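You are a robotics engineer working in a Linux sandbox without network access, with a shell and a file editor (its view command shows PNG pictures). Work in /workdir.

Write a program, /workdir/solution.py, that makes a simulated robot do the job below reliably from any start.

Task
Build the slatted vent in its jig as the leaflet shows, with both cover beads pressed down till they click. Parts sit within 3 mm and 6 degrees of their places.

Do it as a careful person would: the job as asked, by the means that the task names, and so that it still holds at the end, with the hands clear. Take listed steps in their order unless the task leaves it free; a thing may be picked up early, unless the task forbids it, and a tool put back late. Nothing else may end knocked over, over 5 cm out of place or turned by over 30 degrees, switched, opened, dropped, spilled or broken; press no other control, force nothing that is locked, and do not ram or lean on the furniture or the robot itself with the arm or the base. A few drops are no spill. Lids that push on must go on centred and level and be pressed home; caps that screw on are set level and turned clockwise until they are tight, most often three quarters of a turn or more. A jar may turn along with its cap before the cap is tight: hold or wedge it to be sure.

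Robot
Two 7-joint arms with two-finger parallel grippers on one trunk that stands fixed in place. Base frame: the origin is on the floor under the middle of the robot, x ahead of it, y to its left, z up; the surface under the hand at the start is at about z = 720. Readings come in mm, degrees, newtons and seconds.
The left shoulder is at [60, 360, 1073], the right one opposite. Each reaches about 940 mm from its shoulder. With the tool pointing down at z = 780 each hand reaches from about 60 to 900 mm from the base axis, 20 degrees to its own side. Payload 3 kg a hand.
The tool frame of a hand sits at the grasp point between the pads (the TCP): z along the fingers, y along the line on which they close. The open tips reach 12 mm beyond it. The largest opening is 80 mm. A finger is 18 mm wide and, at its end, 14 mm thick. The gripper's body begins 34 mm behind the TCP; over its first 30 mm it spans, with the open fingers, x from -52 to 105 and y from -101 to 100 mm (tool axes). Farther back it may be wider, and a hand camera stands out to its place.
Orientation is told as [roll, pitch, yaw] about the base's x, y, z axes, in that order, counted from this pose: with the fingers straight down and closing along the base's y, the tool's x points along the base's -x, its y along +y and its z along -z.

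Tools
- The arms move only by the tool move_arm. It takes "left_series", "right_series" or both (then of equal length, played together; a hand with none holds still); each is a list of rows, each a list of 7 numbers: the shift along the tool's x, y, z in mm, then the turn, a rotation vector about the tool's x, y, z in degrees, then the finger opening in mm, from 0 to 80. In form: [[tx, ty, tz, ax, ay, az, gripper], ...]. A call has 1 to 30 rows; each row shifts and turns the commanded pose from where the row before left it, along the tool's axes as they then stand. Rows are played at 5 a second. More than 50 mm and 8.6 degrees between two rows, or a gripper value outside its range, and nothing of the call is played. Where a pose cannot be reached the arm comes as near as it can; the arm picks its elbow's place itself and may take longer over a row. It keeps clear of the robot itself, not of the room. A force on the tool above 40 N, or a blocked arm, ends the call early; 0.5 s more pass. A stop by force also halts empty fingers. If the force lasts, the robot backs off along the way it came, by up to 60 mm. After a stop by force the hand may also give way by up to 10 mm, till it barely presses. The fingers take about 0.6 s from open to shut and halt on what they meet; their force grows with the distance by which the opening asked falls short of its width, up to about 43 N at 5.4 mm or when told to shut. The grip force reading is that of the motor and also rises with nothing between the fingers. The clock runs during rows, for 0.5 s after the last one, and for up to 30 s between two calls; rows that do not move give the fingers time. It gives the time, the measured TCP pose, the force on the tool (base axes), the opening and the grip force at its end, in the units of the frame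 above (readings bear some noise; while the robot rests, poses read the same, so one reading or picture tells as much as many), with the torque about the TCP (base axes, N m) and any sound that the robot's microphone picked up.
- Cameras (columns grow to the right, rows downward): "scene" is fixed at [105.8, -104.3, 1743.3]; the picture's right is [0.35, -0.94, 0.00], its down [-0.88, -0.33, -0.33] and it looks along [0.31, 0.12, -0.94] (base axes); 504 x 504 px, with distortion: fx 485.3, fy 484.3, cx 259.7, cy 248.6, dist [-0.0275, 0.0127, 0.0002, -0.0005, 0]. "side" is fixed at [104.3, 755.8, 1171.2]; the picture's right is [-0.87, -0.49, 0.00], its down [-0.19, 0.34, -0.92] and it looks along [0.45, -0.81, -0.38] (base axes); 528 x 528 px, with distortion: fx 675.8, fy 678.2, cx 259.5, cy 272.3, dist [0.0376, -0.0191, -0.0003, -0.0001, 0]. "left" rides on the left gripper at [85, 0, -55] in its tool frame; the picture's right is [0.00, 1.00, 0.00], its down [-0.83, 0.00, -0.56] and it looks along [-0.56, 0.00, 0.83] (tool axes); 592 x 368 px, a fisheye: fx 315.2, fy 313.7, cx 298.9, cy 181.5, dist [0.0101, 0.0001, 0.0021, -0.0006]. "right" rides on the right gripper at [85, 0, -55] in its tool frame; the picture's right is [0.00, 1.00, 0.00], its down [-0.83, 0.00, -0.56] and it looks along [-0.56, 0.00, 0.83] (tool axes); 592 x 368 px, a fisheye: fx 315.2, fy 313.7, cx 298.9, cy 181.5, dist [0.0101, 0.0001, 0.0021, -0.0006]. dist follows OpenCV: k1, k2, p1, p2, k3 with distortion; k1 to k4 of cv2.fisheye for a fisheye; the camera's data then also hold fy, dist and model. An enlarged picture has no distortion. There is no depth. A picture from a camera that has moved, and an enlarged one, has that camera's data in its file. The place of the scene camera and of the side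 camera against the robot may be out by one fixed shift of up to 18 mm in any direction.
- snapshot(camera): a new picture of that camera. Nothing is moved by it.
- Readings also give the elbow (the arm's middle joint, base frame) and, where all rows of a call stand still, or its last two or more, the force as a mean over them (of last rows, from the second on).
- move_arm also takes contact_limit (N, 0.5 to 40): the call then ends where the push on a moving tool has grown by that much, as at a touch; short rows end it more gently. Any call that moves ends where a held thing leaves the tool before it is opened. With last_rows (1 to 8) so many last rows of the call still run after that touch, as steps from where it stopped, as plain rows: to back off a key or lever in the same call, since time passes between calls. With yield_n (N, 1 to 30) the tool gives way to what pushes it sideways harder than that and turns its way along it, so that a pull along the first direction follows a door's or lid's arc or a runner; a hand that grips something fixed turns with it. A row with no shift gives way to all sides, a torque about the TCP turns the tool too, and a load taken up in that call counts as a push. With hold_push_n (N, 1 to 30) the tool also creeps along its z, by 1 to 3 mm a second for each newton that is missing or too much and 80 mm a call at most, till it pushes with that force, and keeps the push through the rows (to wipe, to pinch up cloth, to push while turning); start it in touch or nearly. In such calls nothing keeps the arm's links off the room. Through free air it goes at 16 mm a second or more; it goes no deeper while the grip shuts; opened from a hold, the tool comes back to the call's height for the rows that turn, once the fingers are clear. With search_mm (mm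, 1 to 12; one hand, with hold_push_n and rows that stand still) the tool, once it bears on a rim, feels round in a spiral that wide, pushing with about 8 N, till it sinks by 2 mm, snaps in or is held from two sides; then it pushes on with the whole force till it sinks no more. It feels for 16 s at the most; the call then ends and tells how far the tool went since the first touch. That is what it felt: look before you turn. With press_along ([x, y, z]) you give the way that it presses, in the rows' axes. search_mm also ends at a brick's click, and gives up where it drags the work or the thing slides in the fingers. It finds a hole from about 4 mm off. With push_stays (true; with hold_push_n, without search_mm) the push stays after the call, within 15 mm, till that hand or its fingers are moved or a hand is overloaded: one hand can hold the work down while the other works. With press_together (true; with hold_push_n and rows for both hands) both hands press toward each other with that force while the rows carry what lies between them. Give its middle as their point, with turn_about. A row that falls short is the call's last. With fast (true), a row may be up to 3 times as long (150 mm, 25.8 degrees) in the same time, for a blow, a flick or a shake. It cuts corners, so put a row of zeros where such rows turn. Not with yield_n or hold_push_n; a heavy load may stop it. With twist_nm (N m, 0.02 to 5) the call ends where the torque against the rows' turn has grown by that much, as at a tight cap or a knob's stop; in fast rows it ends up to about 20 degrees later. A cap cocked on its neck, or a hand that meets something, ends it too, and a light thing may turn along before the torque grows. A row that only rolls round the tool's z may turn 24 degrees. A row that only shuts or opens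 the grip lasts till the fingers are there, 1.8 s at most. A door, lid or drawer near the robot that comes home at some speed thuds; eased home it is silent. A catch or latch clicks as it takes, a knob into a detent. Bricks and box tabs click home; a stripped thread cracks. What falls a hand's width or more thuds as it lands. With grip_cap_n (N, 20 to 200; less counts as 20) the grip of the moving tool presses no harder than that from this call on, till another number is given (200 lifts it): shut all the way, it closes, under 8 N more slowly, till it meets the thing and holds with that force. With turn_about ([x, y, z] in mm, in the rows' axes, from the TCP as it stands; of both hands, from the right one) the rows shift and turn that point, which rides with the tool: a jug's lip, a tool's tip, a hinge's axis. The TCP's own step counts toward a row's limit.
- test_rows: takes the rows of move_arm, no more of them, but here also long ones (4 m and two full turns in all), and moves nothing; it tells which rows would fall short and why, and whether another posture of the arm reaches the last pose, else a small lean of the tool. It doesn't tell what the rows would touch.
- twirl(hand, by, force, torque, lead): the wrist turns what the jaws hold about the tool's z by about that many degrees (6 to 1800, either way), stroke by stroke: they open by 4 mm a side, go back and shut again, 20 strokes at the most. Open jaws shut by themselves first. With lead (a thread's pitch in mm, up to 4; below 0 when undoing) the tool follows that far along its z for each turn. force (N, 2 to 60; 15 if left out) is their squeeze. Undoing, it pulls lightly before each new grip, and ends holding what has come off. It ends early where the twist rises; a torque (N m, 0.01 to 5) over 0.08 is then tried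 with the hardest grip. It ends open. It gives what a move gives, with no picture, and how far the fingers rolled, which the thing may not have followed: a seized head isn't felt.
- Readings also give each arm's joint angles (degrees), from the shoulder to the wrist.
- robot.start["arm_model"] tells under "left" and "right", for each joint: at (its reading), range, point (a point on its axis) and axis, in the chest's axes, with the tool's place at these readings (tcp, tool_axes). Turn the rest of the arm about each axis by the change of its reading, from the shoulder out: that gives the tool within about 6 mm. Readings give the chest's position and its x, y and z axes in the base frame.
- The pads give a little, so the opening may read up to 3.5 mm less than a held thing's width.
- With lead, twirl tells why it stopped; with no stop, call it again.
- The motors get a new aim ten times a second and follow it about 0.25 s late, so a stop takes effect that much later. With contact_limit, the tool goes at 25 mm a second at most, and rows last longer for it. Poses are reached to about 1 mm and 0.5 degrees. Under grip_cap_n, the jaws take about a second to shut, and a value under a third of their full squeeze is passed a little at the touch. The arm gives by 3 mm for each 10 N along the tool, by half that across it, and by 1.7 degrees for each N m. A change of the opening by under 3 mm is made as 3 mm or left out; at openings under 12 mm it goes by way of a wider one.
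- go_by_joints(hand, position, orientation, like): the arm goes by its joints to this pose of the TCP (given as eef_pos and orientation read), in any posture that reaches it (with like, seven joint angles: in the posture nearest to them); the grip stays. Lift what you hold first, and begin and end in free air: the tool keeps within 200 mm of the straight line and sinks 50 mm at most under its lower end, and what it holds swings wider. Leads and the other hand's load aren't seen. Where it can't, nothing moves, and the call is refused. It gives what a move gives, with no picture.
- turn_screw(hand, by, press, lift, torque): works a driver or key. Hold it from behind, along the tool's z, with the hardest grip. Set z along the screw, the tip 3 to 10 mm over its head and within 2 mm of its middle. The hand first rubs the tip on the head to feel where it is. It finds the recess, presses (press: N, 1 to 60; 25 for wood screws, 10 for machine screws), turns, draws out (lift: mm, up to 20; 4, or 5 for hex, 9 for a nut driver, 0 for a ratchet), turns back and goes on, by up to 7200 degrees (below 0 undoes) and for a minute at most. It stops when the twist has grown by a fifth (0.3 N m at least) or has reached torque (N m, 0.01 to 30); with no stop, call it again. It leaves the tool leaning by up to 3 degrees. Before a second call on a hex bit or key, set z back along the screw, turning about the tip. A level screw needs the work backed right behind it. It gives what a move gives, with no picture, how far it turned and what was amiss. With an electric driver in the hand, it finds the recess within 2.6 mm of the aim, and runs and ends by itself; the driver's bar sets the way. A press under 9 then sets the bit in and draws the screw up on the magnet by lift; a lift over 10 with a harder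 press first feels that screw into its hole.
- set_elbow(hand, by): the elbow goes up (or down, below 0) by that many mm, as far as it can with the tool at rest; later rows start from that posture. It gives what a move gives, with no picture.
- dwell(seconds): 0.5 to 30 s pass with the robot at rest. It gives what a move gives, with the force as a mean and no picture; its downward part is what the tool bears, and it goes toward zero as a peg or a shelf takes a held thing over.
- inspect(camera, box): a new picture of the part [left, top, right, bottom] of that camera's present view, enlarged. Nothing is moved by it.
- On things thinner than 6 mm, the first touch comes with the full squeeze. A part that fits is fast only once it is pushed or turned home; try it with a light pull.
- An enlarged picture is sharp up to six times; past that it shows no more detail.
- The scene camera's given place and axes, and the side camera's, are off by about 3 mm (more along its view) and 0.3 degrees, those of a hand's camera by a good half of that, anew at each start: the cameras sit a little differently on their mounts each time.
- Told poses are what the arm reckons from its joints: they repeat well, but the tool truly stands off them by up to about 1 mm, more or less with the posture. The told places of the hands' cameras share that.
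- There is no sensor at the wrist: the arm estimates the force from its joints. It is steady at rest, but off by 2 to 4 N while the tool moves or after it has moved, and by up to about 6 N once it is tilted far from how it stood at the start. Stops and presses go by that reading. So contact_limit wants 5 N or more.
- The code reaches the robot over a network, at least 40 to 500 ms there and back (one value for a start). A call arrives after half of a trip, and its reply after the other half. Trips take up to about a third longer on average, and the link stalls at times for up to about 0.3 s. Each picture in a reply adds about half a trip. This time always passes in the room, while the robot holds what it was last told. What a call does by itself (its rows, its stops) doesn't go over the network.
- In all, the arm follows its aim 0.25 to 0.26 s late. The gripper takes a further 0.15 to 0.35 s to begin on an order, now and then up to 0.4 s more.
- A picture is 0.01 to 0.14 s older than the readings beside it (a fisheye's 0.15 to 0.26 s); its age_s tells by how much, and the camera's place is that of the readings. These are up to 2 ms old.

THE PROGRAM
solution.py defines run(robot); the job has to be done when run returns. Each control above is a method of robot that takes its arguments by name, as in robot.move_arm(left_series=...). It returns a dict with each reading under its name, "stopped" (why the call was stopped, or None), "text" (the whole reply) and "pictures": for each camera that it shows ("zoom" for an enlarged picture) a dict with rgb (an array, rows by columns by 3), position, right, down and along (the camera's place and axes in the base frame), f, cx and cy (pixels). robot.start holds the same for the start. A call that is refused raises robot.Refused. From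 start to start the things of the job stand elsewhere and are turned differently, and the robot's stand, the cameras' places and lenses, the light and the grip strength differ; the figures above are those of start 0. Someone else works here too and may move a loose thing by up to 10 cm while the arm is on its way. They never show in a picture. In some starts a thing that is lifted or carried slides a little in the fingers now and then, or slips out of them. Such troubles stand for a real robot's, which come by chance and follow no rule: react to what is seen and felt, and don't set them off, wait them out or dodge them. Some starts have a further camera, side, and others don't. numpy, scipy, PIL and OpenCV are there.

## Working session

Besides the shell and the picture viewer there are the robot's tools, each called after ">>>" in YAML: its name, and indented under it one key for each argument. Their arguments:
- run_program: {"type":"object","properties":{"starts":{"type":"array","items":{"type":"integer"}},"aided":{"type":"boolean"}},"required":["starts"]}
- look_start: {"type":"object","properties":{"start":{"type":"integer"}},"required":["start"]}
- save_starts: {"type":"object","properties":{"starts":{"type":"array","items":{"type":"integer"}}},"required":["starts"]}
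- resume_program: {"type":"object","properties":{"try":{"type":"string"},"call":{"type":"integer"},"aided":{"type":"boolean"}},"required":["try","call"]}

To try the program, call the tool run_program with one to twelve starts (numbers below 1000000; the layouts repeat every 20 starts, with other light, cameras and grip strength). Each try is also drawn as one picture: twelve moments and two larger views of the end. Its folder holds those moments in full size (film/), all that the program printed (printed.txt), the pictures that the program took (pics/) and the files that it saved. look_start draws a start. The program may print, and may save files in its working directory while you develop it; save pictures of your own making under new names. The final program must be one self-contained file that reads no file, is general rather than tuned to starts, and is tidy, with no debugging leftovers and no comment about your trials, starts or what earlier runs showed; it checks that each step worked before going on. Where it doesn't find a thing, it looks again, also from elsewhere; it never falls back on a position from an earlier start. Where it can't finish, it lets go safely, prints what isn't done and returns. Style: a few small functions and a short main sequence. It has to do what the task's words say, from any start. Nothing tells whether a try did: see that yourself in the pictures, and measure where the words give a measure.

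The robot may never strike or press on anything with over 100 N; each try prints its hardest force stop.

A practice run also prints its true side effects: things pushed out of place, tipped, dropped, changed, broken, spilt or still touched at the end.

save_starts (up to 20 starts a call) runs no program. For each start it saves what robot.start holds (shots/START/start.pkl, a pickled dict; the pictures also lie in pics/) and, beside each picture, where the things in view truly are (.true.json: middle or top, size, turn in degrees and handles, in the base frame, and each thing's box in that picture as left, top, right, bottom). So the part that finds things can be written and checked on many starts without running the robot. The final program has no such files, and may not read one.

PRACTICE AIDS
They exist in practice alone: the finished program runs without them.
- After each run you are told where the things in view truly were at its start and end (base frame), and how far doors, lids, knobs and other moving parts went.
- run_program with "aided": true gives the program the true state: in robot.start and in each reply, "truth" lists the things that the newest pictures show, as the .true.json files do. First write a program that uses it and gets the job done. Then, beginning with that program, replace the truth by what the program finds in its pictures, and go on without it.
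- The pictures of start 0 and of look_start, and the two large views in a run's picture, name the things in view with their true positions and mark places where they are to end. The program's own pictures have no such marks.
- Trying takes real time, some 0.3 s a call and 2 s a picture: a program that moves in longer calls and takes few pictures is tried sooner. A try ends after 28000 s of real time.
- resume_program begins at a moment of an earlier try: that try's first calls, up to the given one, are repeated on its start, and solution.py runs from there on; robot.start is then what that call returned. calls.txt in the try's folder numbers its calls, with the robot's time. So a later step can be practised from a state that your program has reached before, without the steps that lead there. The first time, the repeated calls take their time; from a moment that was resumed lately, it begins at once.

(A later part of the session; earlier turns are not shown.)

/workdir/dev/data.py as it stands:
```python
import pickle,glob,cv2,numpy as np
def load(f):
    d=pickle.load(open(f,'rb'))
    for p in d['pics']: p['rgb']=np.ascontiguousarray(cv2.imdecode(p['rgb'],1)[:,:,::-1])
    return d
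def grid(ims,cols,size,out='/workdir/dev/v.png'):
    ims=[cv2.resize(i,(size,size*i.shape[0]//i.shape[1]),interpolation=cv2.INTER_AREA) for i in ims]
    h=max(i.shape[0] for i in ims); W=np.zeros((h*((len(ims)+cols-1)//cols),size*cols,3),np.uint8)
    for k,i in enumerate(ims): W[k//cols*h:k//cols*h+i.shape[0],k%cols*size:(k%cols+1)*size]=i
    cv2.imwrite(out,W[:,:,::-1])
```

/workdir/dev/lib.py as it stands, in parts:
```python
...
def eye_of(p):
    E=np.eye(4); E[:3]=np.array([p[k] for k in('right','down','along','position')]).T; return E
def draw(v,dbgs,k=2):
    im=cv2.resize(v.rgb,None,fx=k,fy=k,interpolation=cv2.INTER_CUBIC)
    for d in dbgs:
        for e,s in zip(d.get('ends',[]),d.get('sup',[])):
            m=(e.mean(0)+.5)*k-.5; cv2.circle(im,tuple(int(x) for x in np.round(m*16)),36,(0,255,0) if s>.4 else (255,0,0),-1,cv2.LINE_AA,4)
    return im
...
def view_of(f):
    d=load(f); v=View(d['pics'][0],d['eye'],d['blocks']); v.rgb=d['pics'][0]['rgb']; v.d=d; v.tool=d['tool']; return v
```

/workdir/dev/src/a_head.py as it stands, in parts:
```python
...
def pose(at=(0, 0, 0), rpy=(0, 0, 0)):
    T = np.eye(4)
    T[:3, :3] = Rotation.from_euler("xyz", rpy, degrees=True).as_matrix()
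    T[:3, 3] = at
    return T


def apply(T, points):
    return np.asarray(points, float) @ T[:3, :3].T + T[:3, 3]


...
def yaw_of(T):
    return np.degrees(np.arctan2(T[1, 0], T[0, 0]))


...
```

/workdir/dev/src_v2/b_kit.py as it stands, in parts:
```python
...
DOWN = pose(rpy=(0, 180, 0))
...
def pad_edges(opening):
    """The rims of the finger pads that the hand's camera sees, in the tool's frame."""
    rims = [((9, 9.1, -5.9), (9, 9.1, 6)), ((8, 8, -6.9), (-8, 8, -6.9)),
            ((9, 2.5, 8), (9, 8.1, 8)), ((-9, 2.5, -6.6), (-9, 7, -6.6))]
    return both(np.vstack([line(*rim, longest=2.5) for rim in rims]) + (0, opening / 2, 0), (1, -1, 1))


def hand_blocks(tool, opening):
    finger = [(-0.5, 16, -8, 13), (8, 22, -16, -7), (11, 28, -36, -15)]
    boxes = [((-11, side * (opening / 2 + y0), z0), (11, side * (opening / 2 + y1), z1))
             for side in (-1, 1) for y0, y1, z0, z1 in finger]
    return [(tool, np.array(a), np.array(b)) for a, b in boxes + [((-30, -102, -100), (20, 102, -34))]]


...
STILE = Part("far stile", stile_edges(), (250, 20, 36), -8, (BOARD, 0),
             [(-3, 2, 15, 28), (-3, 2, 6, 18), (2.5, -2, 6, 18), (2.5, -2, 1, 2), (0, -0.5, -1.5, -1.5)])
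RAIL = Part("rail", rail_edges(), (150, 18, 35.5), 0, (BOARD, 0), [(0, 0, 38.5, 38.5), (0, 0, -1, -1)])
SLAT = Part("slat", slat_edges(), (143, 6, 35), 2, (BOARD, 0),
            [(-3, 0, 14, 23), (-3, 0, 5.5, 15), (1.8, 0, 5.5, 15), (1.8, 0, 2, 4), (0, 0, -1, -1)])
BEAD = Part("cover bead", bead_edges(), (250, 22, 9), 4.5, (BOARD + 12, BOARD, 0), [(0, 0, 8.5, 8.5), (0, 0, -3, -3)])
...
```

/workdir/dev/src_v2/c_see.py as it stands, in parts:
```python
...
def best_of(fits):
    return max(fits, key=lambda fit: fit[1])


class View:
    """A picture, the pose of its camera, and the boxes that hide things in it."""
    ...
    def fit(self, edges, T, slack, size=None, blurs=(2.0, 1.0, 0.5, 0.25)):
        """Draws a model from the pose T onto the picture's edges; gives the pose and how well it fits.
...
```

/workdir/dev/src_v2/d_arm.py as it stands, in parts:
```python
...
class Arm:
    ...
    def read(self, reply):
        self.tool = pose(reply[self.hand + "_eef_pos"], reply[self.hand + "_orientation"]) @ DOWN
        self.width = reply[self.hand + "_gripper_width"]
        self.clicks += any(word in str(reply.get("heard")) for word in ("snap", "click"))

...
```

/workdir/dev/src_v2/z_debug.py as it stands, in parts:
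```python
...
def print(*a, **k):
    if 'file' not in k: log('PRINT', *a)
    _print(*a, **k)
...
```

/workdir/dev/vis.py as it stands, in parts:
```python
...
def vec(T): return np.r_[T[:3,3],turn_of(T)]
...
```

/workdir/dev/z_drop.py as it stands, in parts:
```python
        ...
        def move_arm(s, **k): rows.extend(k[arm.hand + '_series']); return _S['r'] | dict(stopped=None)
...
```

View /workdir/dev/v.png

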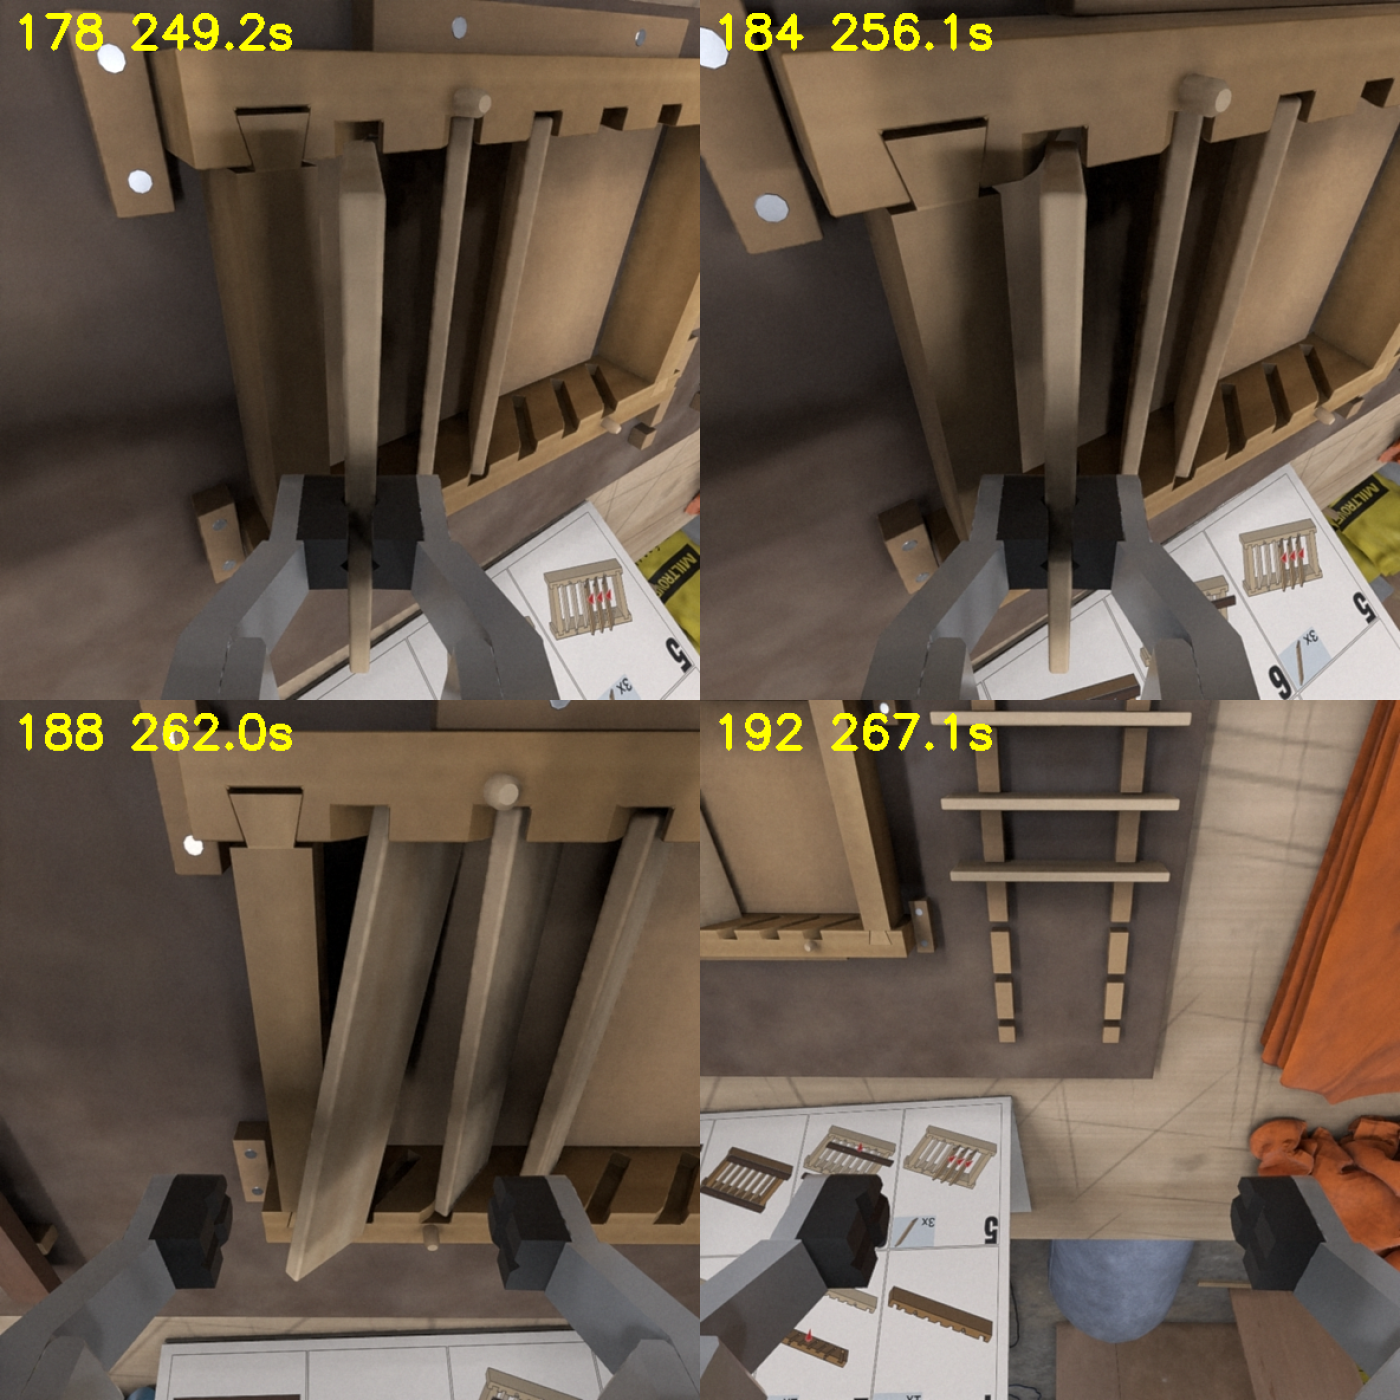

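```bash
cd /workdir; cp solution.py dev/final_v2.py; cat > solution.py <<'E'
import numpy as np
def show(tag,r):
    print(tag,r['time'],r['left_eef_pos'],r['left_orientation'],r['left_ft_force'],r['left_gripper_width'],r.get('stopped'))
    for t in r.get('truth') or []:
        if 'slat' in t['name'] and t['centre'][1]<0 or 'stile' in t['name']: print('   ',{k:v for k,v in t.items() if k not in('box',)})
def run(robot):
    show('start',robot.start)
    show('hold',robot.move_arm(left_series=[[0,0,0,0,0,0,0]]*2))
    show('open',robot.move_arm(left_series=[[0,0,0,0,0,0,20]]*4))
    show('back',robot.move_arm(left_series=[[0,0,-11,0,0,0,20]]*2))
E
```

```text
(no output)
```

>>> resume_program:
  try: "015_start116"
  call: 183
  aided: true

```text
start 116: the program ran to its end; ended at 260 s after 3 calls; force stops 0; side effects: none; picture: runs/016_start116/film.png
truly, at the start (base frame, mm): far vent stile middle [610.0, -10.0, 759.0], turned -90.0 degrees; dovetailed rail middle [427.0, -200.0, 755.0], turned -90.0 degrees; dovetailed rail middle [593.0, -200.0, 755.0], turned -90.0 degrees; vent slat middle [395.0, 225.0, 754.0], turned 0.0 degrees; vent slat middle [437.0, 225.0, 754.0], turned 0.0 degrees; vent slat middle [479.0, 225.0, 754.0], turned 0.0 degrees; vent slat middle [521.0, 225.0, 754.0], turned 0.0 degrees; vent slat middle [563.0, 225.0, 754.0], turned 0.0 degrees; vent slat middle [605.0, 225.0, 754.0], turned 0.0 degrees; walnut cover bead middle [490.0, -268.0, 753.0], turned 0.0 degrees; walnut cover bead middle [490.0, -315.0, 753.0], turned 0.0 degrees; vent leaflet middle [821.0, -25.0, 853.0], turned -85.0 degrees; folded orange t-shirt middle [520.0, 561.0, 749.0], turned -89.0 degrees; folded orange t-shirt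 middle [526.0, 553.0, 729.0], turned -91.0 degrees; vent kit board middle [510.0, -10.0, 734.0], turned -90.0 degrees; buffing cloth middle [848.0, -414.0, 739.0], its own corners [[828.0, -262.0, 729.0], [837.0, -424.0, 721.0], [895.0, -523.0, 721.0], [774.0, -386.0, 721.0]], 27% lying open
truly, at the end (base frame, mm): far vent stile middle [525.0, -9.0, 759.0], turned -90.0 degrees; dovetailed rail middle [451.0, 99.0, 755.0], turned -90.0 degrees; dovetailed rail middle [451.0, -117.0, 755.0], turned -90.0 degrees; vent slat middle [395.0, 225.0, 754.0], turned 0.0 degrees; vent slat middle [437.0, 225.0, 754.0], turned 0.0 degrees; vent slat middle [479.0, 225.0, 754.0], turned 0.0 degrees; vent slat middle [451.0, -25.0, 756.0], turned 90.0 degrees; vent slat middle [451.0, -95.0, 770.0], turned 91.0 degrees; vent slat middle [449.0, -55.0, 756.0], turned 90.0 degrees; walnut cover bead middle [490.0, -268.0, 753.0], turned 0.0 degrees; walnut cover bead middle [490.0, -315.0, 753.0], turned 0.0 degrees; near vent stile middle [375.0, -9.0, 759.0], turned -90.0 degrees; vent kit board middle [510.0, -10.0, 734.0], turned -90.0 degrees; vent leaflet middle [821.0, -25.0, 853.0], turned -85.0 degrees
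.0, 759.0], 'size': [250.0, 20.0, 44.0], 'yaw': -90.0, 'tilt': 0, 'foot_top_z': [737.0, 781.0]}
hold 257.0 [448.5, -113.1, 800.7] [30.6, -4.1, -2.5] [-3.5, 1.8, 3.0] 5.1 None
    {'name': 'far vent stile', 'centre': [525.0, -9.0, 759.0], 'size': [250.0, 20.0, 44.0], 'yaw': -90.0, 'tilt': 0, 'foot_top_z': [737.0, 781.0]}
    {'name': 'vent slat', 'centre': [451.0, -25.0, 756.0], 'size': [6.0, 143.0, 35.0], 'yaw': 90.0, 'tilt': 40, 'foot_top_z': [741.0, 772.0]}
    {'name': 'vent slat', 'centre': [452.0, -103.0, 784.0], 'size': [6.0, 143.0, 35.0], 'yaw': 90.0, 'tilt': 31, 'foot_top_z': [762.0, 806.0]}
    {'name': 'vent slat', 'centre': [449.0, -55.0, 756.0], 'size': [6.0, 143.0, 35.0], 'yaw': 90.0, 'tilt': 40, 'foot_top_z': [741.0, 772.0]}
    {'name': 'near vent stile', 'centre': [375.0, -9.0, 759.0], 'size': [250.0, 20.0, 44.0], 'yaw': -90.0, 'tilt': 0, 'foot_top_z': [737.0, 781.0]}
open 258.7 [448.5, -113.0, 799.8] [30.6, -4.1, -2.5] [-0.9, 1.4, 2.0] 20.1 None
    {'name': 'far vent stile', 'centre': [525.0, -9.0, 759.0], 'size': [250.0, 20.0, 44.0], 'yaw': -90.0, 'tilt': 0, 'foot_top_z': [737.0, 781.0]}
    {'name': 'vent slat', 'centre': [451.0, -25.0, 756.0], 'size': [6.0, 143.0, 35.0], 'yaw': 90.0, 'tilt': 40, 'foot_top_z': [741.0, 772.0]}
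    {'name': 'vent slat', 'centre': [451.0, -95.0, 770.0], 'size': [6.0, 143.0, 35.0], 'yaw': 91.0, 'tilt': 45, 'foot_top_z': [739.0, 801.0]}
    {'name': 'vent slat', 'centre': [449.0, -55.0, 756.0], 'size': [6.0, 143.0, 35.0], 'yaw': 90.0, 'tilt': 40, 'foot_top_z': [741.0, 772.0]}
    {'name': 'near vent stile', 'centre': [375.0, -9.0, 759.0], 'size': [250.0, 20.0, 44.0], 'yaw': -90.0, 'tilt': 0, 'foot_top_z': [737.0, 781.0]}
back 259.8 [446.1, -124.2, 818.9] [30.6, -4.1, -2.5] [-2.2, -0.7, 0.2] 20.1 None
    {'name': 'far vent stile', 'centre': [525.0, -9.0, 759.0], 'size': [250.0, 20.0, 44.0], 'yaw': -90.0, 'tilt': 0, 'foot_top_z': [737.0, 781.0]}
    {'name': 'vent slat', 'centre': [451.0, -25.0, 756.0], 'size': [6.0, 143.0, 35.0], 'yaw': 90.0, 'tilt': 40, 'foot_top_z': [741.0, 772.0]}
    {'name': 'vent slat', 'centre': [451.0, -95.0, 770.0], 'size': [6.0, 143.0, 35.0], 'yaw': 91.0, 'tilt': 45, 'foot_top_z': [739.0, 801.0]}
    {'name': 'vent slat', 'centre': [449.0, -55.0, 756.0], 'size': [6.0, 143.0, 35.0], 'yaw': 90.0, 'tilt': 40, 'foot_top_z': [741.0, 772.0]}
    {'name': 'near vent stile', 'centre': [375.0, -9.0, 759.0], 'size': [250.0, 20.0, 44.0], 'yaw': -90.0, 'tilt': 0, 'foot_top_z': [737.0, 781.0]}
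```

```bash
cd /workdir; cp dev/final_v2.py solution.py; cd dev; cat ../runs/015_start116/pics/175_zoom.json | head -c 900; echo; cat > plain.py <<'E'
from lib import *
import json
class Run:
    "views of a final-build run, from its pics"
    def __init__(s,d):
        s.d=d; s.calls=[int(l.split()[0]) for l in open(d+'/calls.txt') if 'inspect' in l]
        s.z=dict(zip(s.calls,sorted(glob.glob(d+'/pics/*_zoom.png')))); s.m={}
        s.told={}
        for h in('left','right'):
            s.told[h]=None
    def pic(s,c):
        j=json.load(open(s.z[c][:-3]+'json')); j['rgb']=cv2.imread(s.z[c])[:,:,::-1].copy(); return j
E
python - <<'E'
import json,glob
for f in sorted(glob.glob('/workdir/runs/015_start116/pics/*'))[:12]: print(f)
print(open('/workdir/runs/015_start116/pics/000_left.json').read()[:1500])
E
```

```text
{"position": [367.9, -124.6, 868.8], "right": [0.0027, 0.8685, 0.4959], "down": [0.854, -0.2599, 0.4506], "along": [0.5201, 0.4223, -0.7424], "f": 386.7, "cx": 301.9, "cy": 290.6, "age_s": 0.2}
/workdir/runs/015_start116/pics/000_left.json
/workdir/runs/015_start116/pics/000_left.png
/workdir/runs/015_start116/pics/000_right.json
/workdir/runs/015_start116/pics/000_right.png
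/workdir/runs/015_start116/pics/000_scene.json
/workdir/runs/015_start116/pics/000_scene.png
/workdir/runs/015_start116/pics/000_side.json
/workdir/runs/015_start116/pics/000_side.png
/workdir/runs/015_start116/pics/008_zoom.json
/workdir/runs/015_start116/pics/008_zoom.png
/workdir/runs/015_start116/pics/009_zoom.json
/workdir/runs/015_start116/pics/009_zoom.png
{"position": [458.1, 279.8, 1054.3], "right": [0.0026, 1.0, 0.0015], "down": [0.8273, -0.003, 0.5618], "along": [0.5618, -0.0001, -0.8273], "f": 315.2, "cx": 298.9, "cy": 181.5, "fy": 313.7, "dist": [0.0101, 0.0001, 0.0021, -0.0006], "model": "fisheye", "age_s": 0.212}
```

```bash
cd /workdir/dev; cat > plain.py <<'E'
from lib import *
import json
class Run:
    "views of a final-build run, from its pics"
    def __init__(s,d,start):
        s.d=d; s.calls=[int(l.split()[0]) for l in open(d+'/calls.txt') if 'inspect' in l]
        s.z=dict(zip(s.calls,sorted(glob.glob(d+'/pics/*_zoom.png')))); s.m={}
        r=pickle.load(open(f'/workdir/shots/{start}/start.pkl','rb'))
        s.told={h:inv(pose(r[h+'_eef_pos'],r[h+'_orientation'])@DOWN)@eye_of(r['pictures'][h]) for h in('left','right')}
    def pic(s,c):
        j=json.load(open(s.z[c][:-3]+'json')); j['rgb']=cv2.imread(s.z[c])[:,:,::-1].copy(); return j
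    def cal(s,c,h,w=80):
        p=s.pic(c); v=View(p,s.told[h],[])
        T,q=best_of(v.fit(pad_edges(w),pose(sh),(3,3,3,.17,.17,.17)) for sh in product(range(-6,7,3),range(-6,7,2),range(-6,7,3)))
        s.m[h]=inv(T)@s.told[h]; return q
    def view(s,c,h,w):
        p=s.pic(c); tool=eye_of(p)@inv(s.told[h]); v=View(p,tool@s.m[h],hand_blocks(tool,w)); v.rgb=p['rgb']; v.tool=tool; return v
E
cd /workdir; ls shots
```

```text
0
1
10
11
12
13
14
15
16
17
18
19
2
3
4
5
6
7
8
9
```

>>> save_starts:
  starts: [116,118]

```text
shots/116: start.pkl, pics/000_scene.true.json, pics/000_right.true.json, pics/000_left.true.json, pics/000_side.true.json
shots/118: start.pkl, pics/000_scene.true.json, pics/000_right.true.json, pics/000_left.true.json, pics/000_side.true.json
```

```bash
cd /workdir/dev; cat > t20.py <<'E'
from plain import *
R=Run('/workdir/runs/015_start116',116)
print(R.calls)
for c in R.calls:
    p=R.pic(c); print(c,np.round(p['position']),end='; ')
E
python t20.py
```

```text
[7, 8, 15, 16, 22, 28, 34, 37, 45, 49, 53, 57, 61, 66, 69, 73, 77, 81, 85, 90, 93, 97, 101, 107, 111, 117, 120, 127, 131, 135, 139, 144, 147, 153, 158, 162, 166, 170, 175, 178, 184, 188, 192, 196, 201, 204, 208, 215, 220, 227, 236, 245, 249, 255, 258, 263, 270, 276, 284, 289]
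7 [ 304.   50. 1128.]; 8 [ 304.   50. 1128.]; 15 [340. -10. 979.]; 16 [340. -10. 979.]; 22 [ 470.   28. 1079.]; 28 [608. -94. 891.]; 34 [610. -94. 822.]; 37 [524. -94. 851.]; 45 [526. -93. 823.]; 49 [526. -96. 884.]; 53 [ 331. -270. 1080.]; 57 [ 343. -200.  899.]; 61 [ 510. -200.  899.]; 66 [ 509. -200.  830.]; 69 [ 366. -118.  872.]; 73 [ 366. -118.  830.]; 77 [ 366. -118.  883.]; 81 [ 331. -270. 1079.]; 85 [ 334. -231.  899.]; 90 [ 334. -229.  829.]; 93 [366.  98. 871.]; 97 [365.  99. 831.]; 101 [366.  98. 884.]; 107 [ 342.  225. 1078.]; 111 [519. 310. 900.]; 117 [520. 310. 830.]; 120 [367. -93. 869.]; 127 [363. -79. 846.]; 131 [366. -37. 882.]; 135 [ 341.  224. 1078.]; 139 [604. 310. 900.]; 144 [604. 311. 830.]; 147 [ 368. -125.  869.]; 153 [ 365. -112.  850.]; 158 [ 360. -107.  844.]; 162 [365. -68. 880.]; 166 [ 342.  224. 1079.]; 170 [561. 310. 899.]; 175 [562. 310. 830.]; 178 [ 369. -154.  869.]; 184 [ 358. -138.  842.]; 188 [366. -98. 880.]; 192 [ 402.  225. 1078.]; 196 [478. 311. 900.]; 201 [478. 309. 830.]; 204 [ 370. -153.  870.]; 208 [ 366. -142.  853.]; 215 [ 366. -141.  852.]; 220 [ 366. -142.  851.]; 227 [ 364. -141.  849.]; 236 [ 364. -141.  849.]; 245 [ 320.  224. 1080.]; 249 [476. 310. 900.]; 255 [478. 309. 829.]; 258 [ 367. -153.  870.]; 263 [ 366. -142.  852.]; 270 [ 364. -140.  850.]; 276 [ 364. -141.  849.]; 284 [ 363. -138.  847.]; 289 [ 362. -138.  844.]; 
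```

```bash
cd /workdir/dev; cat > t20.py <<'E'
from plain import *
R=Run('/workdir/runs/015_start116',116)
print(R.cal(7,'left'))
ims=[]
for cp,cs in((117,(120,127)),(144,(147,153,158)),(175,(178,184)),(201,(204,208,215))):
    v=R.view(cp,'left',5.1); T0=v.tool@inv(pose((0,0,2))@DOWN)
    T,q=v.fit(SLAT.edges,T0,(1.5,1.5,.1,.02,.02,1),SLAT.size); grip=inv(T)@v.tool; print('pick',cp,q,vec(inv(T0)@T))
    for c in cs:
        v=R.view(c,'left',5.1); T=v.tool@inv(grip); out=[]
        for z,p in product((0,-3,-6),(0,-3,3,-6,6)):
            F,q=v.fit(SLAT.edges,T@pose((0,0,z),(0,p,0)),(0.1,.5,2,.02,2,.5),SLAT.size); out.append((q,vec(inv(T)@F),dict(DEBUG)))
        b=max(out,key=lambda o:o[0]); print(c,'first %.2f'%out[0][0],out[0][1],'best %.2f'%b[0],b[1])
        if c in(178,147): ims+=[draw(v,[out[0][2]])[150:1200,400:850],draw(v,[b[2]])[150:1200,400:850]]
grid(ims,4,450)
E
python t20.py
```

```text
0.8963465274591257
pick 117 0.8771718521271771 [ 1.5  -0.1  -0.01  0.    0.    0.14]
120 first 0.79 [-0.11 -0.02 -0.97  0.   -0.7   0.01] best 0.79 [-0.11 -0.02 -0.97  0.   -0.7   0.01]
127 first 0.67 [ 0.02  0.05 -1.39 -0.   -1.03 -0.05] best 0.70 [-0.09  0.35 -5.51  0.    2.3   0.15]
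pick 144 0.7803517398793165 [-0.11 -0.11 -0.04  0.    0.    0.17]
147 first 0.65 [ 0.09  0.04  0.2   0.    0.24 -0.09] best 0.68 [ 0.07  0.13 -2.09  0.02  5.78  0.31]
153 first 0.67 [ 0.05  0.1  -1.29 -0.   -0.98 -0.2 ] best 0.70 [-0.12  0.2  -1.87  0.01  5.84  0.22]
158 first 0.73 [-0.07  0.14 -1.83 -0.   -1.71 -0.06] best 0.76 [ 0.15  0.21 -4.35  0.01 -3.75 -0.12]
pick 175 0.8449048354633721 [ 2.18 -0.01  0.04 -0.   -0.    0.08]
178 first 0.73 [-0.11  0.08 -0.47  0.   -0.45  0.01] best 0.75 [-0.19  0.08 -0.42 -0.   -0.44  0.01]
184 first 0.87 [-0.09  0.02 -0.54 -0.   -0.51 -0.12] best 0.89 [-0.17  0.02 -0.45  0.01 -0.48 -0.11]
pick 201 0.839664206804142 [-0.06 -0.02  0.01 -0.   -0.    0.24]
204 first 0.87 [ 0.08 -0.04  0.19  0.   -0.07  0.14] best 0.87 [ 0.08 -0.04  0.19  0.   -0.07  0.14]
208 first 0.79 [ 0.04 -0.13  0.75  0.    0.16 -0.21] best 0.79 [ 0.04 -0.13  0.75  0.    0.16 -0.21]
215 first 0.87 [ 0.07 -0.12  0.31  0.    0.63 -0.61] best 0.87 [ 0.07 -0.12  0.31  0.    0.63 -0.61]
```

View /workdir/dev/v.png

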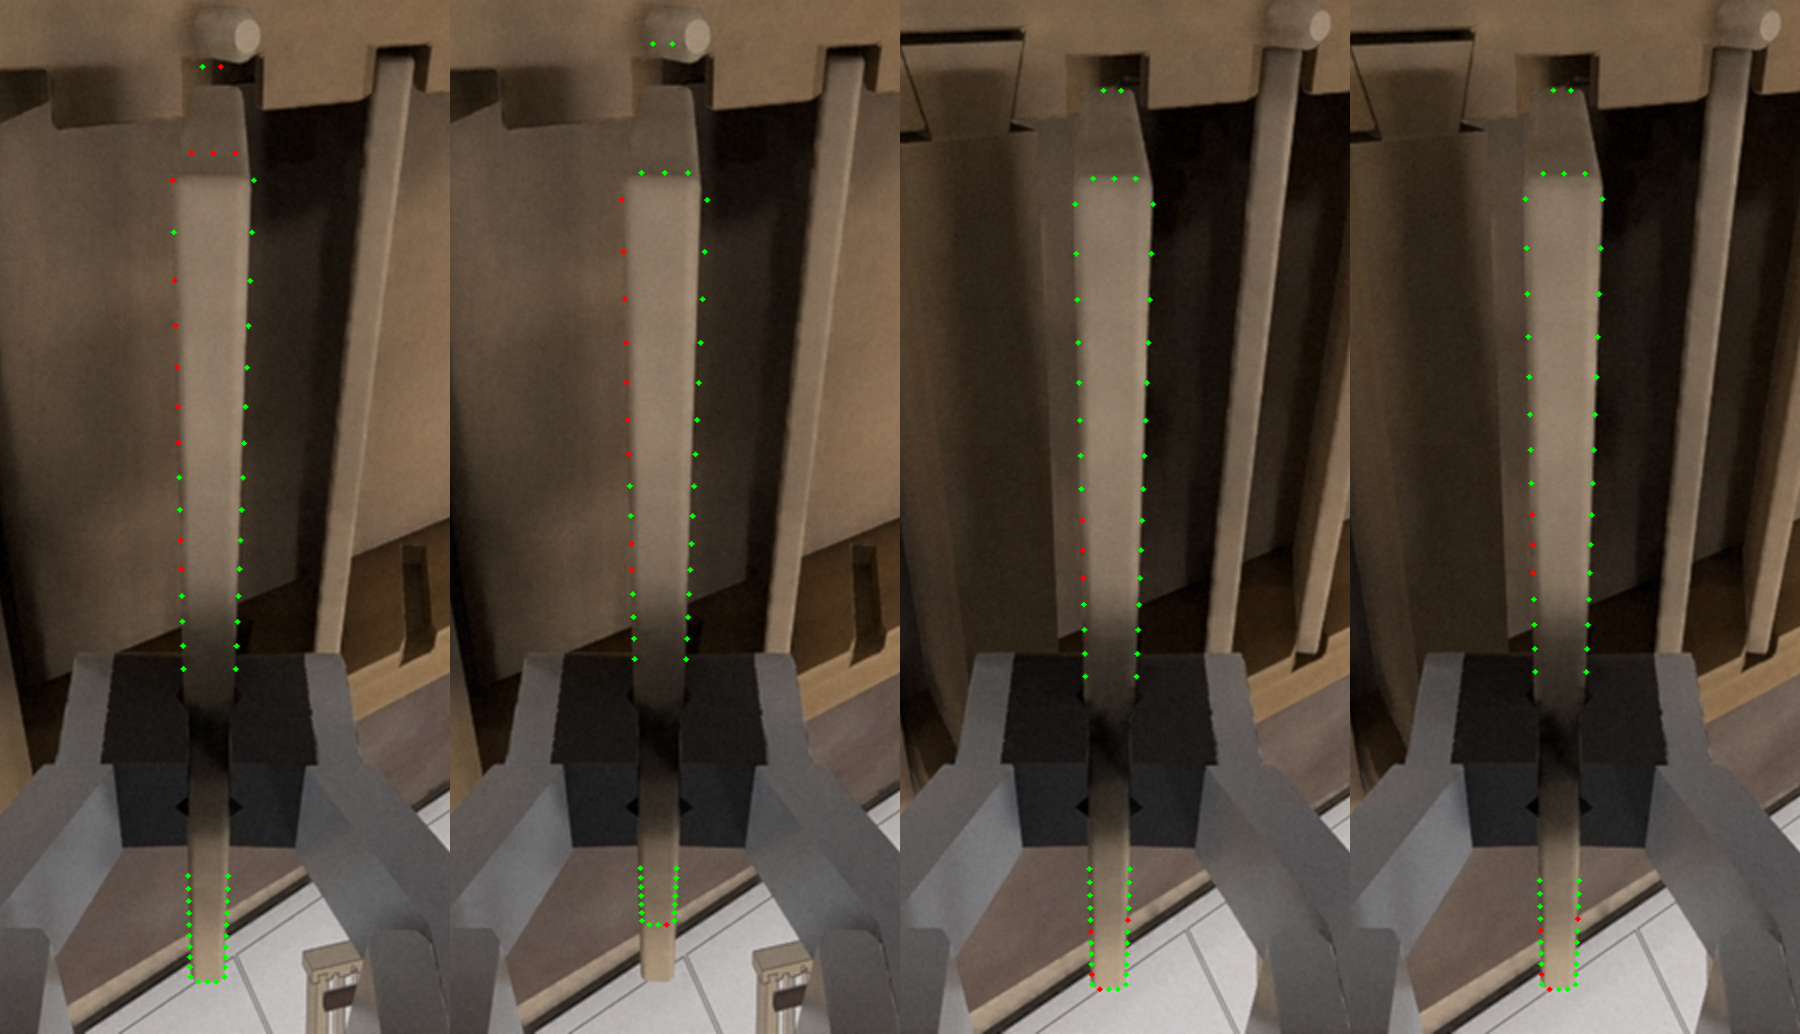

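```bash
cd /workdir/runs; grep -B3 -h "left the tool" 01[0-4]_*/log.txt | cut -c1-170 | grep -v "PRINT" | grep -v "fit sight" | tail -40; for s in 100 103 106 117; do echo == $s; python - <<E
import glob,json,numpy as np
d='015_start$s'; L=[l.split() for l in open(d+'/calls.txt')]; calls=[int(l[0]) for l in L if 'inspect' in l]
P=[json.load(open(f))['position'] for f in sorted(glob.glob(d+'/pics/*_zoom.json'))]
for i in range(1,len(P)-2):
    if P[i][2]<835 and P[i+1][2]>1000: print(calls[i],np.round(P[i]),[l[3]+l[1] for l in L[calls[i]:calls[i+1]]],np.round(P[i+2]))
E
done
```

```text
 42.6    guarded pick left [0.93 0.39 0.32 0.1  0.2  0.03] False
 44.2 LOOK v007 call 19 pick r w 20.0 creep 0.5 [709.34  -8.8  766.03  -0.17   0.21  89.88]
 44.2    fit pick 0.70 shift [-0.6   0.73  0.23  0.   -0.01 -0.1 ] | stile est-true [0.4 1.4 1.5] tilt 0
 47.9    call 21 stop: stopped in row 8 (right hand): the held thing left the tool; the comma heard: None [626.3, -9.3, 793.3] [-1.9, 0.9, 1.5]
--
263.2    guarded pick left [0.48 0.81 0.77 0.1  0.   0.02] False
264.8 LOOK v044 call 226 pick r w 17.4 [527.6 -99.9 772.1   0.2   0.2  -0.1] [ 12  31  15 128 -19  23  42]
264.8    fit pick 0.61 shift [ 0.    0.17  0.01 -0.    0.01  0.1 ] | rail est-true [0.6 0.1 0. ] tilt 0
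266.3    call 227 stop: stopped in row 4 (right hand): the held thing left the tool; the comma heard: None [527.3, -100.3, 817.4] [-2.0, 0.0, -1.5]
--
258.2 LOOK v044 call 195 insert l w 4.4 [603.6 -73.1 814.2  29.8  -1.   -0.5] [ 50  59  -9  65 -15  78  49]
258.2    best sight_grip 0.73 [-4.54 -0.08 -0.66  0.01 -5.75 -0.09] | slat est-true [-9.8 -5.1  0.3] tilt 41
261.1    call 197 stop: stopped in row 6 (left hand): the held thing left the tool; the comman heard: None [609.0, -65.8, 800.0] [0.1, -0.9, -0.2]
--
340.2    call 275 stop: stopped in row 4 (left hand): the force on the tool changed by as much heard: None [602.3, -67.6, 809.8] [-1.4, 4.1, 3.9]
340.2    guarded insert left [  2.26   2.43 -15.03  -0.72  -0.36   0.8 ] True
344.4    call 277 stop: stopped in row 13 (left hand): the held thing left the tool; the comma heard: None [587.1, 174.3, 832.0] [0.6, -4.2, -0.5]
== 100
84 [ 340. -404.  811.] ['move_arm132.2', 'move_arm133.9', 'move_arm135.1', 'move_arm136.4', 'go_by_joints138.4', 'move_arm140.4', 'inspect140.7'] [ 344. -409.  882.]
== 103
224 [620. 310. 829.] ['move_arm320.0', 'move_arm321.7', 'move_arm322.8', 'move_arm323.9', 'go_by_joints326.4', 'move_arm328.4', 'inspect328.6'] [621. 311. 900.]
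== 106
195 [429. 309. 830.] ['move_arm301.7', 'move_arm303.5', 'move_arm304.6', 'move_arm305.8', 'go_by_joints308.7', 'move_arm310.8', 'inspect311.0'] [345. 141. 899.]
== 117
313 [ 355. -270.  818.] ['move_arm478.4', 'move_arm480.0', 'move_arm481.1', 'move_arm482.6', 'go_by_joints484.3', 'move_arm485.8', 'inspect486.1'] [ 355. -269.  889.]
```

```bash
cd /workdir/dev; cat > t21.py <<'E'
from lib import *
NAMES={'stile':STILE,'rail':RAIL,'slat':SLAT,'bead':BEAD}
def chains(pat='/workdir/runs/01[34]_*'):
    for d in sorted(glob.glob(pat)):
        fs=sorted(glob.glob(d+'/v*.pkl'))
        for i,f in enumerate(fs):
            if f.endswith('_pick.pkl'):
                ch=[f]
                for g in fs[i+1:]:
                    if not g.endswith('_insert.pkl'): break
                    ch.append(g)
                yield ch
def tr(v,part=None):
    ts=[t for t in v.d['truth'] or [] if t['name'].split()[-1] in NAMES and 'near' not in t['name']]
    return min(ts,key=lambda t:norm(t['centre']-apply(v.tool,(0,0,12))))
def err(T,part,t):
    c=apply(T,(0,0,-part.size[2]/2+4*(part is STILE))); e=T[:3,:3].T@(c-t['centre']); return e
if __name__=='__main__':
  for ch in chains():
    v=view_of(ch[0]); t=tr(v); part=NAMES[t['name'].split()[-1]]
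    T0=v.tool@inv(pose((0,0,part.hold))@DOWN)
    if part is STILE and abs((yaw_of(T0)-90+180)%360-180)>90: T0=T0@pose(rpy=(0,0,180))
    old=v.fit(part.edges,T0,(1.5,1.5,.1,.02,.02,1),part.size)
    fs=[v.fit(part.edges,T0@pose((x,0,z)),(1.5,1.5,1,.02,.02,1),part.size) for x,z in product((0,-2.5,2.5),(0,-2,2))]
    new=best_of(fs)
    print(ch[0][14:-9],part.name[-5:],'old %.2f'%old[1],vec(inv(T0)@old[0])[[0,2]],err(old[0],part,t)[[0,2]],'new %.2f'%new[1],vec(inv(T0)@new[0])[[0,2]],err(new[0],part,t)[[0,2]],'n',sum(norm((inv(new[0])@f[0])[:3,3])<.5 for f in fs))
E
python t21.py > t21.out; wc -l t21.out; grep -v slat t21.out | head -70
```

```text
161 t21.out
013_start0/v006 stile old 0.52 [-0.69  0.14] [-0.54  0.64] new 0.72 [0.14 0.89] [0.29 1.39] n 8
013_start0/v013 rail old 0.90 [-0.16  0.14] [0.32 0.79] new 0.91 [-0.24  0.28] [0.23 0.93] n 6
013_start0/v019 rail old 0.62 [-0.63 -0.  ] [-0.15  0.55] new 0.69 [-0.87  1.17] [-0.39  1.73] n 5
013_start0/v061  bead old 0.76 [-0.03 -0.11] [0.34 0.59] new 0.77 [ 0.08 -0.3 ] [0.44 0.4 ] n 8
013_start0/v067  bead old 0.73 [0.26 0.13] [0.86 0.03] new 0.78 [0.08 0.48] [0.69 0.38] n 8
013_start10/v006 stile old 0.72 [-0.59  0.24] [-0.67  0.14] new 0.82 [-0.27  0.54] [-0.35  0.44] n 8
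013_start10/v013 rail old 0.55 [0.44 0.11] [ 0.97 -0.34] new 0.91 [0.2  1.17] [0.73 0.72] n 5
013_start10/v019 rail old 0.58 [1.06 0.11] [ 0.87 -0.34] new 0.79 [0.81 1.25] [0.62 0.8 ] n 4
013_start10/v061  bead old 0.70 [0.61 0.28] [ 1.02 -0.32] new 0.81 [0.27 0.79] [0.69 0.19] n 9
013_start10/v067  bead old 0.66 [0.52 0.26] [ 0.92 -0.24] new 0.81 [0.2  0.83] [0.6  0.33] n 8
013_start12/v007 stile old 0.74 [-0.2   0.19] [0.61 0.8 ] new 0.77 [-0.48  0.48] [0.32 1.08] n 9
013_start12/v014 rail old 0.55 [-1.54 -0.1 ] [-2.04  0.15] new 0.77 [0.45 0.81] [-0.05  1.05] n 4
013_start12/v020 rail old 0.84 [0.4  0.19] [0.24 0.24] new 0.93 [0.26 0.51] [0.1  0.56] n 6
013_start12/v062  bead old 0.87 [0.03 0.01] [0.22 0.11] new 0.88 [0.02 0.02] [0.22 0.12] n 9
013_start12/v068  bead old 0.80 [-0.2   0.13] [ 0.46 -0.27] new 0.81 [-0.3  0.3] [ 0.36 -0.11] n 9
013_start13/v007 stile old 0.78 [0.38 0.18] [0.69 0.58] new 0.80 [0.18 0.41] [0.49 0.81] n 8
013_start13/v013 rail old 0.89 [0.61 0.08] [0.17 0.34] new 0.91 [0.54 0.24] [0.1  0.49] n 6
013_start13/v019 rail old 0.82 [-0.09  0.  ] [0.14 0.35] new 0.83 [-0.09  0.03] [0.14 0.38] n 5
013_start13/v061  bead old 0.85 [0.15 0.07] [ 0.48 -0.33] new 0.87 [0.1  0.16] [ 0.43 -0.24] n 5
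013_start13/v067  bead old 0.59 [1.49 0.24] [ 1.67 -0.55] new 0.82 [0.11 1.  ] [0.3 0.2] n 2
013_start14/v006 stile old 0.76 [-1.43  0.26] [-1.63  0.85] new 0.85 [-1.11  0.52] [-1.31  1.12] n 8
013_start14/v013 rail old 0.89 [-0.15  0.11] [1.26 0.45] new 0.90 [-0.21  0.2 ] [1.2  0.55] n 5
013_start14/v019 rail old 0.83 [0.34 0.18] [1.11 0.53] new 0.87 [0.22 0.39] [0.98 0.73] n 4
013_start15/v006 stile old 0.82 [-0.48  0.06] [-1.7   0.56] new 0.83 [-0.42  0.11] [-1.64  0.61] n 8
013_start15/v013 rail old 0.70 [-0.28  0.04] [-0.01 -0.01] new 0.74 [-0.42  1.05] [-0.14  1.  ] n 7
013_start15/v019 rail old 0.65 [ 0.57 -0.06] [-0.06  0.29] new 0.70 [0.53 0.41] [-0.09  0.76] n 4
013_start19/v006 stile old 0.50 [-0.38  0.15] [-0.75  0.25] new 0.71 [0.42 1.06] [0.05 1.16] n 8
013_start19/v013 rail old 0.62 [-0.93 -0.15] [0.45 1.11] new 0.61 [-0.97  0.45] [0.41 1.71] n 8
013_start19/v019 rail old 0.69 [0.15 0.01] [1.05 0.26] new 0.73 [-0.12  1.15] [0.78 1.4 ] n 5
013_start19/v064  bead old 0.68 [1.33 0.07] [2.13 0.07] new 0.80 [0.18 0.48] [0.99 0.48] n 8
013_start19/v070  bead old 0.71 [0.13 0.02] [0.68 0.32] new 0.73 [0.05 0.11] [0.6  0.41] n 5
013_start2/v006 stile old 0.41 [ 1.21 -0.07] [2.2  0.73] new 0.47 [ 3.14 -0.65] [4.13 0.15] n 4
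013_start2/v013 rail old 0.81 [0.79 0.01] [-0.04  1.26] new 0.82 [0.78 0.04] [-0.05  1.28] n 6
013_start2/v019 rail old 0.75 [0.27 0.2 ] [ 0.63 -0.16] new 0.88 [0.11 0.6 ] [0.47 0.24] n 5
013_start2/v061  bead old 0.56 [2.61 0.18] [ 1.65 -0.33] new 0.76 [1.14 0.83] [0.18 0.33] n 8
013_start2/v067  bead old 0.82 [-0.41 -0.2 ] [0.49 0.2 ] new 0.84 [-0.23 -0.45] [ 0.66 -0.05] n 9
014_start0/v006 stile old 0.67 [-0.71  0.26] [-0.73  0.66] new 0.79 [-0.02  0.69] [-0.03  1.09] n 8
014_start0/v013 rail old 0.76 [-0.06  0.29] [0.27 0.74] new 0.89 [-0.27  0.77] [0.05 1.22] n 6
014_start0/v019 rail old 0.80 [0.38 0.33] [0.46 0.78] new 0.90 [0.19 0.68] [0.26 1.13] n 6
014_start0/v055  bead old 0.57 [0.04 0.04] [ 0.68 -0.06] new 0.66 [-0.15  0.92] [0.49 0.83] n 6
014_start1/v007 stile old 0.72 [0.6  0.35] [ 1.82 -0.06] new 0.76 [0.11 0.77] [1.33 0.36] n 8
014_start1/v013 rail old 0.91 [ 0.4  -0.15] [0.2 0.1] new 0.92 [ 0.46 -0.25] [ 0.27 -0.  ] n 6
014_start1/v019 rail old 0.66 [ 0.59 -0.  ] [ 0.05 -0.55] new 0.83 [0.44 0.71] [-0.09  0.16] n 4
014_start1/v064  bead old 0.76 [1.63 0.3 ] [ 0.94 -0.6 ] new 0.84 [1.34 0.64] [ 0.65 -0.26] n 6
014_start1/v069  bead old 0.73 [1.11 0.24] [ 0.38 -0.56] new 0.85 [0.81 0.61] [ 0.08 -0.19] n 8
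014_start11/v006 stile old 0.55 [0.44 0.14] [-1.85  0.74] new 0.78 [0.94 0.68] [-1.35  1.29] n 9
014_start11/v013 rail old 0.16 [0.72 0.05] [84.99  1.55] new 0.15 [1.81 0.22] [85.72  1.73] n 2
014_start11/v016 rail old 0.85 [ 0.12 -0.2 ] [0.2  0.75] new 0.87 [ 0.22 -0.38] [0.3  0.57] n 6
014_start11/v022 rail old 0.69 [0.66 0.02] [ 0.46 -0.33] new 0.84 [0.44 0.92] [0.24 0.57] n 4
014_start11/v060  bead old 0.69 [0.3  0.09] [2.3  0.09] new 0.82 [-0.92  0.51] [1.08 0.51] n 8
014_start11/v065  bead old 0.62 [1.27 0.19] [ 1.75 -0.01] new 0.83 [-0.03  0.76] [0.46 0.56] n 7
014_start14/v006 stile old 0.82 [-0.49 -0.04] [-1.51  0.76] new 0.82 [-0.56 -0.1 ] [-1.58  0.7 ] n 8
014_start14/v013 rail old 0.87 [0.02 0.18] [0.87 0.43] new 0.91 [-0.1   0.39] [0.74 0.64] n 6
014_start14/v019 rail old 0.69 [0.59 0.22] [0.8  0.27] new 0.82 [0.41 0.64] [0.61 0.69] n 4
014_start14/v055  bead old 0.70 [1.43 0.23] [ 2.06 -0.47] new 0.86 [0.3  0.79] [0.93 0.09] n 5
014_start14/v060  bead old 0.82 [1.03 0.01] [0.46 0.01] new 0.83 [0.99 0.07] [0.42 0.07] n 5
014_start16/v007 stile old 0.81 [0.64 0.07] [0.66 0.37] new 0.82 [0.55 0.15] [0.57 0.45] n 9
014_start16/v013 rail old 0.92 [-0.14 -0.2 ] [0.25 0.45] new 0.94 [-0.04 -0.35] [0.35 0.3 ] n 6
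014_start16/v019 rail old 0.67 [0.01 0.05] [ 0.51 -0.7 ] new 0.85 [-0.2   1.09] [0.31 0.34] n 4
014_start16/v056  bead old 0.71 [1.04 0.02] [0.99 0.02] new 0.79 [0.16 0.3 ] [0.11 0.3 ] n 6
014_start16/v061  bead old 0.58 [0.2  0.13] [ 0.44 -0.87] new 0.74 [-0.08  1.36] [0.16 0.36] n 7
014_start18/v006 stile old 0.65 [-1.69  0.3 ] [-1.17  0.9 ] new 0.81 [-0.82  0.85] [-0.3   1.45] n 6
014_start4/v006 stile old 0.81 [-0.18 -0.01] [-0.86  0.49] new 0.81 [-0.16  0.  ] [-0.84  0.5 ] n 9
014_start4/v013 rail old 0.82 [0.03 0.15] [0.2 1. ] new 0.85 [-0.06  0.29] [0.11 1.14] n 6
014_start4/v019 rail old 0.70 [ 0.18 -0.14] [0.62 0.11] new 0.73 [0.05 0.81] [0.49 1.06] n 4
014_start4/v055  bead old 0.61 [1.13 0.03] [1.23 0.54] new 0.65 [0.78 0.2 ] [0.89 0.7 ] n 5
014_start4/v060  bead old 0.70 [0.6  0.22] [ 1.6  -0.18] new 0.85 [-0.5   0.77] [0.5  0.37] n 5
014_start7/v006 stile old 0.80 [-0.75  0.06] [-0.98  1.06] new 0.81 [-0.66  0.15] [-0.88  1.14] n 8
014_start7/v013 rail old 0.70 [-0.11  0.1 ] [0.79 0.55] new 0.87 [-0.33  0.72] [0.57 1.17] n 8
014_start7/v019 rail old 0.88 [-0.17 -0.  ] [0.73 0.54] new 0.88 [-0.21  0.03] [0.69 0.58] n 7
```

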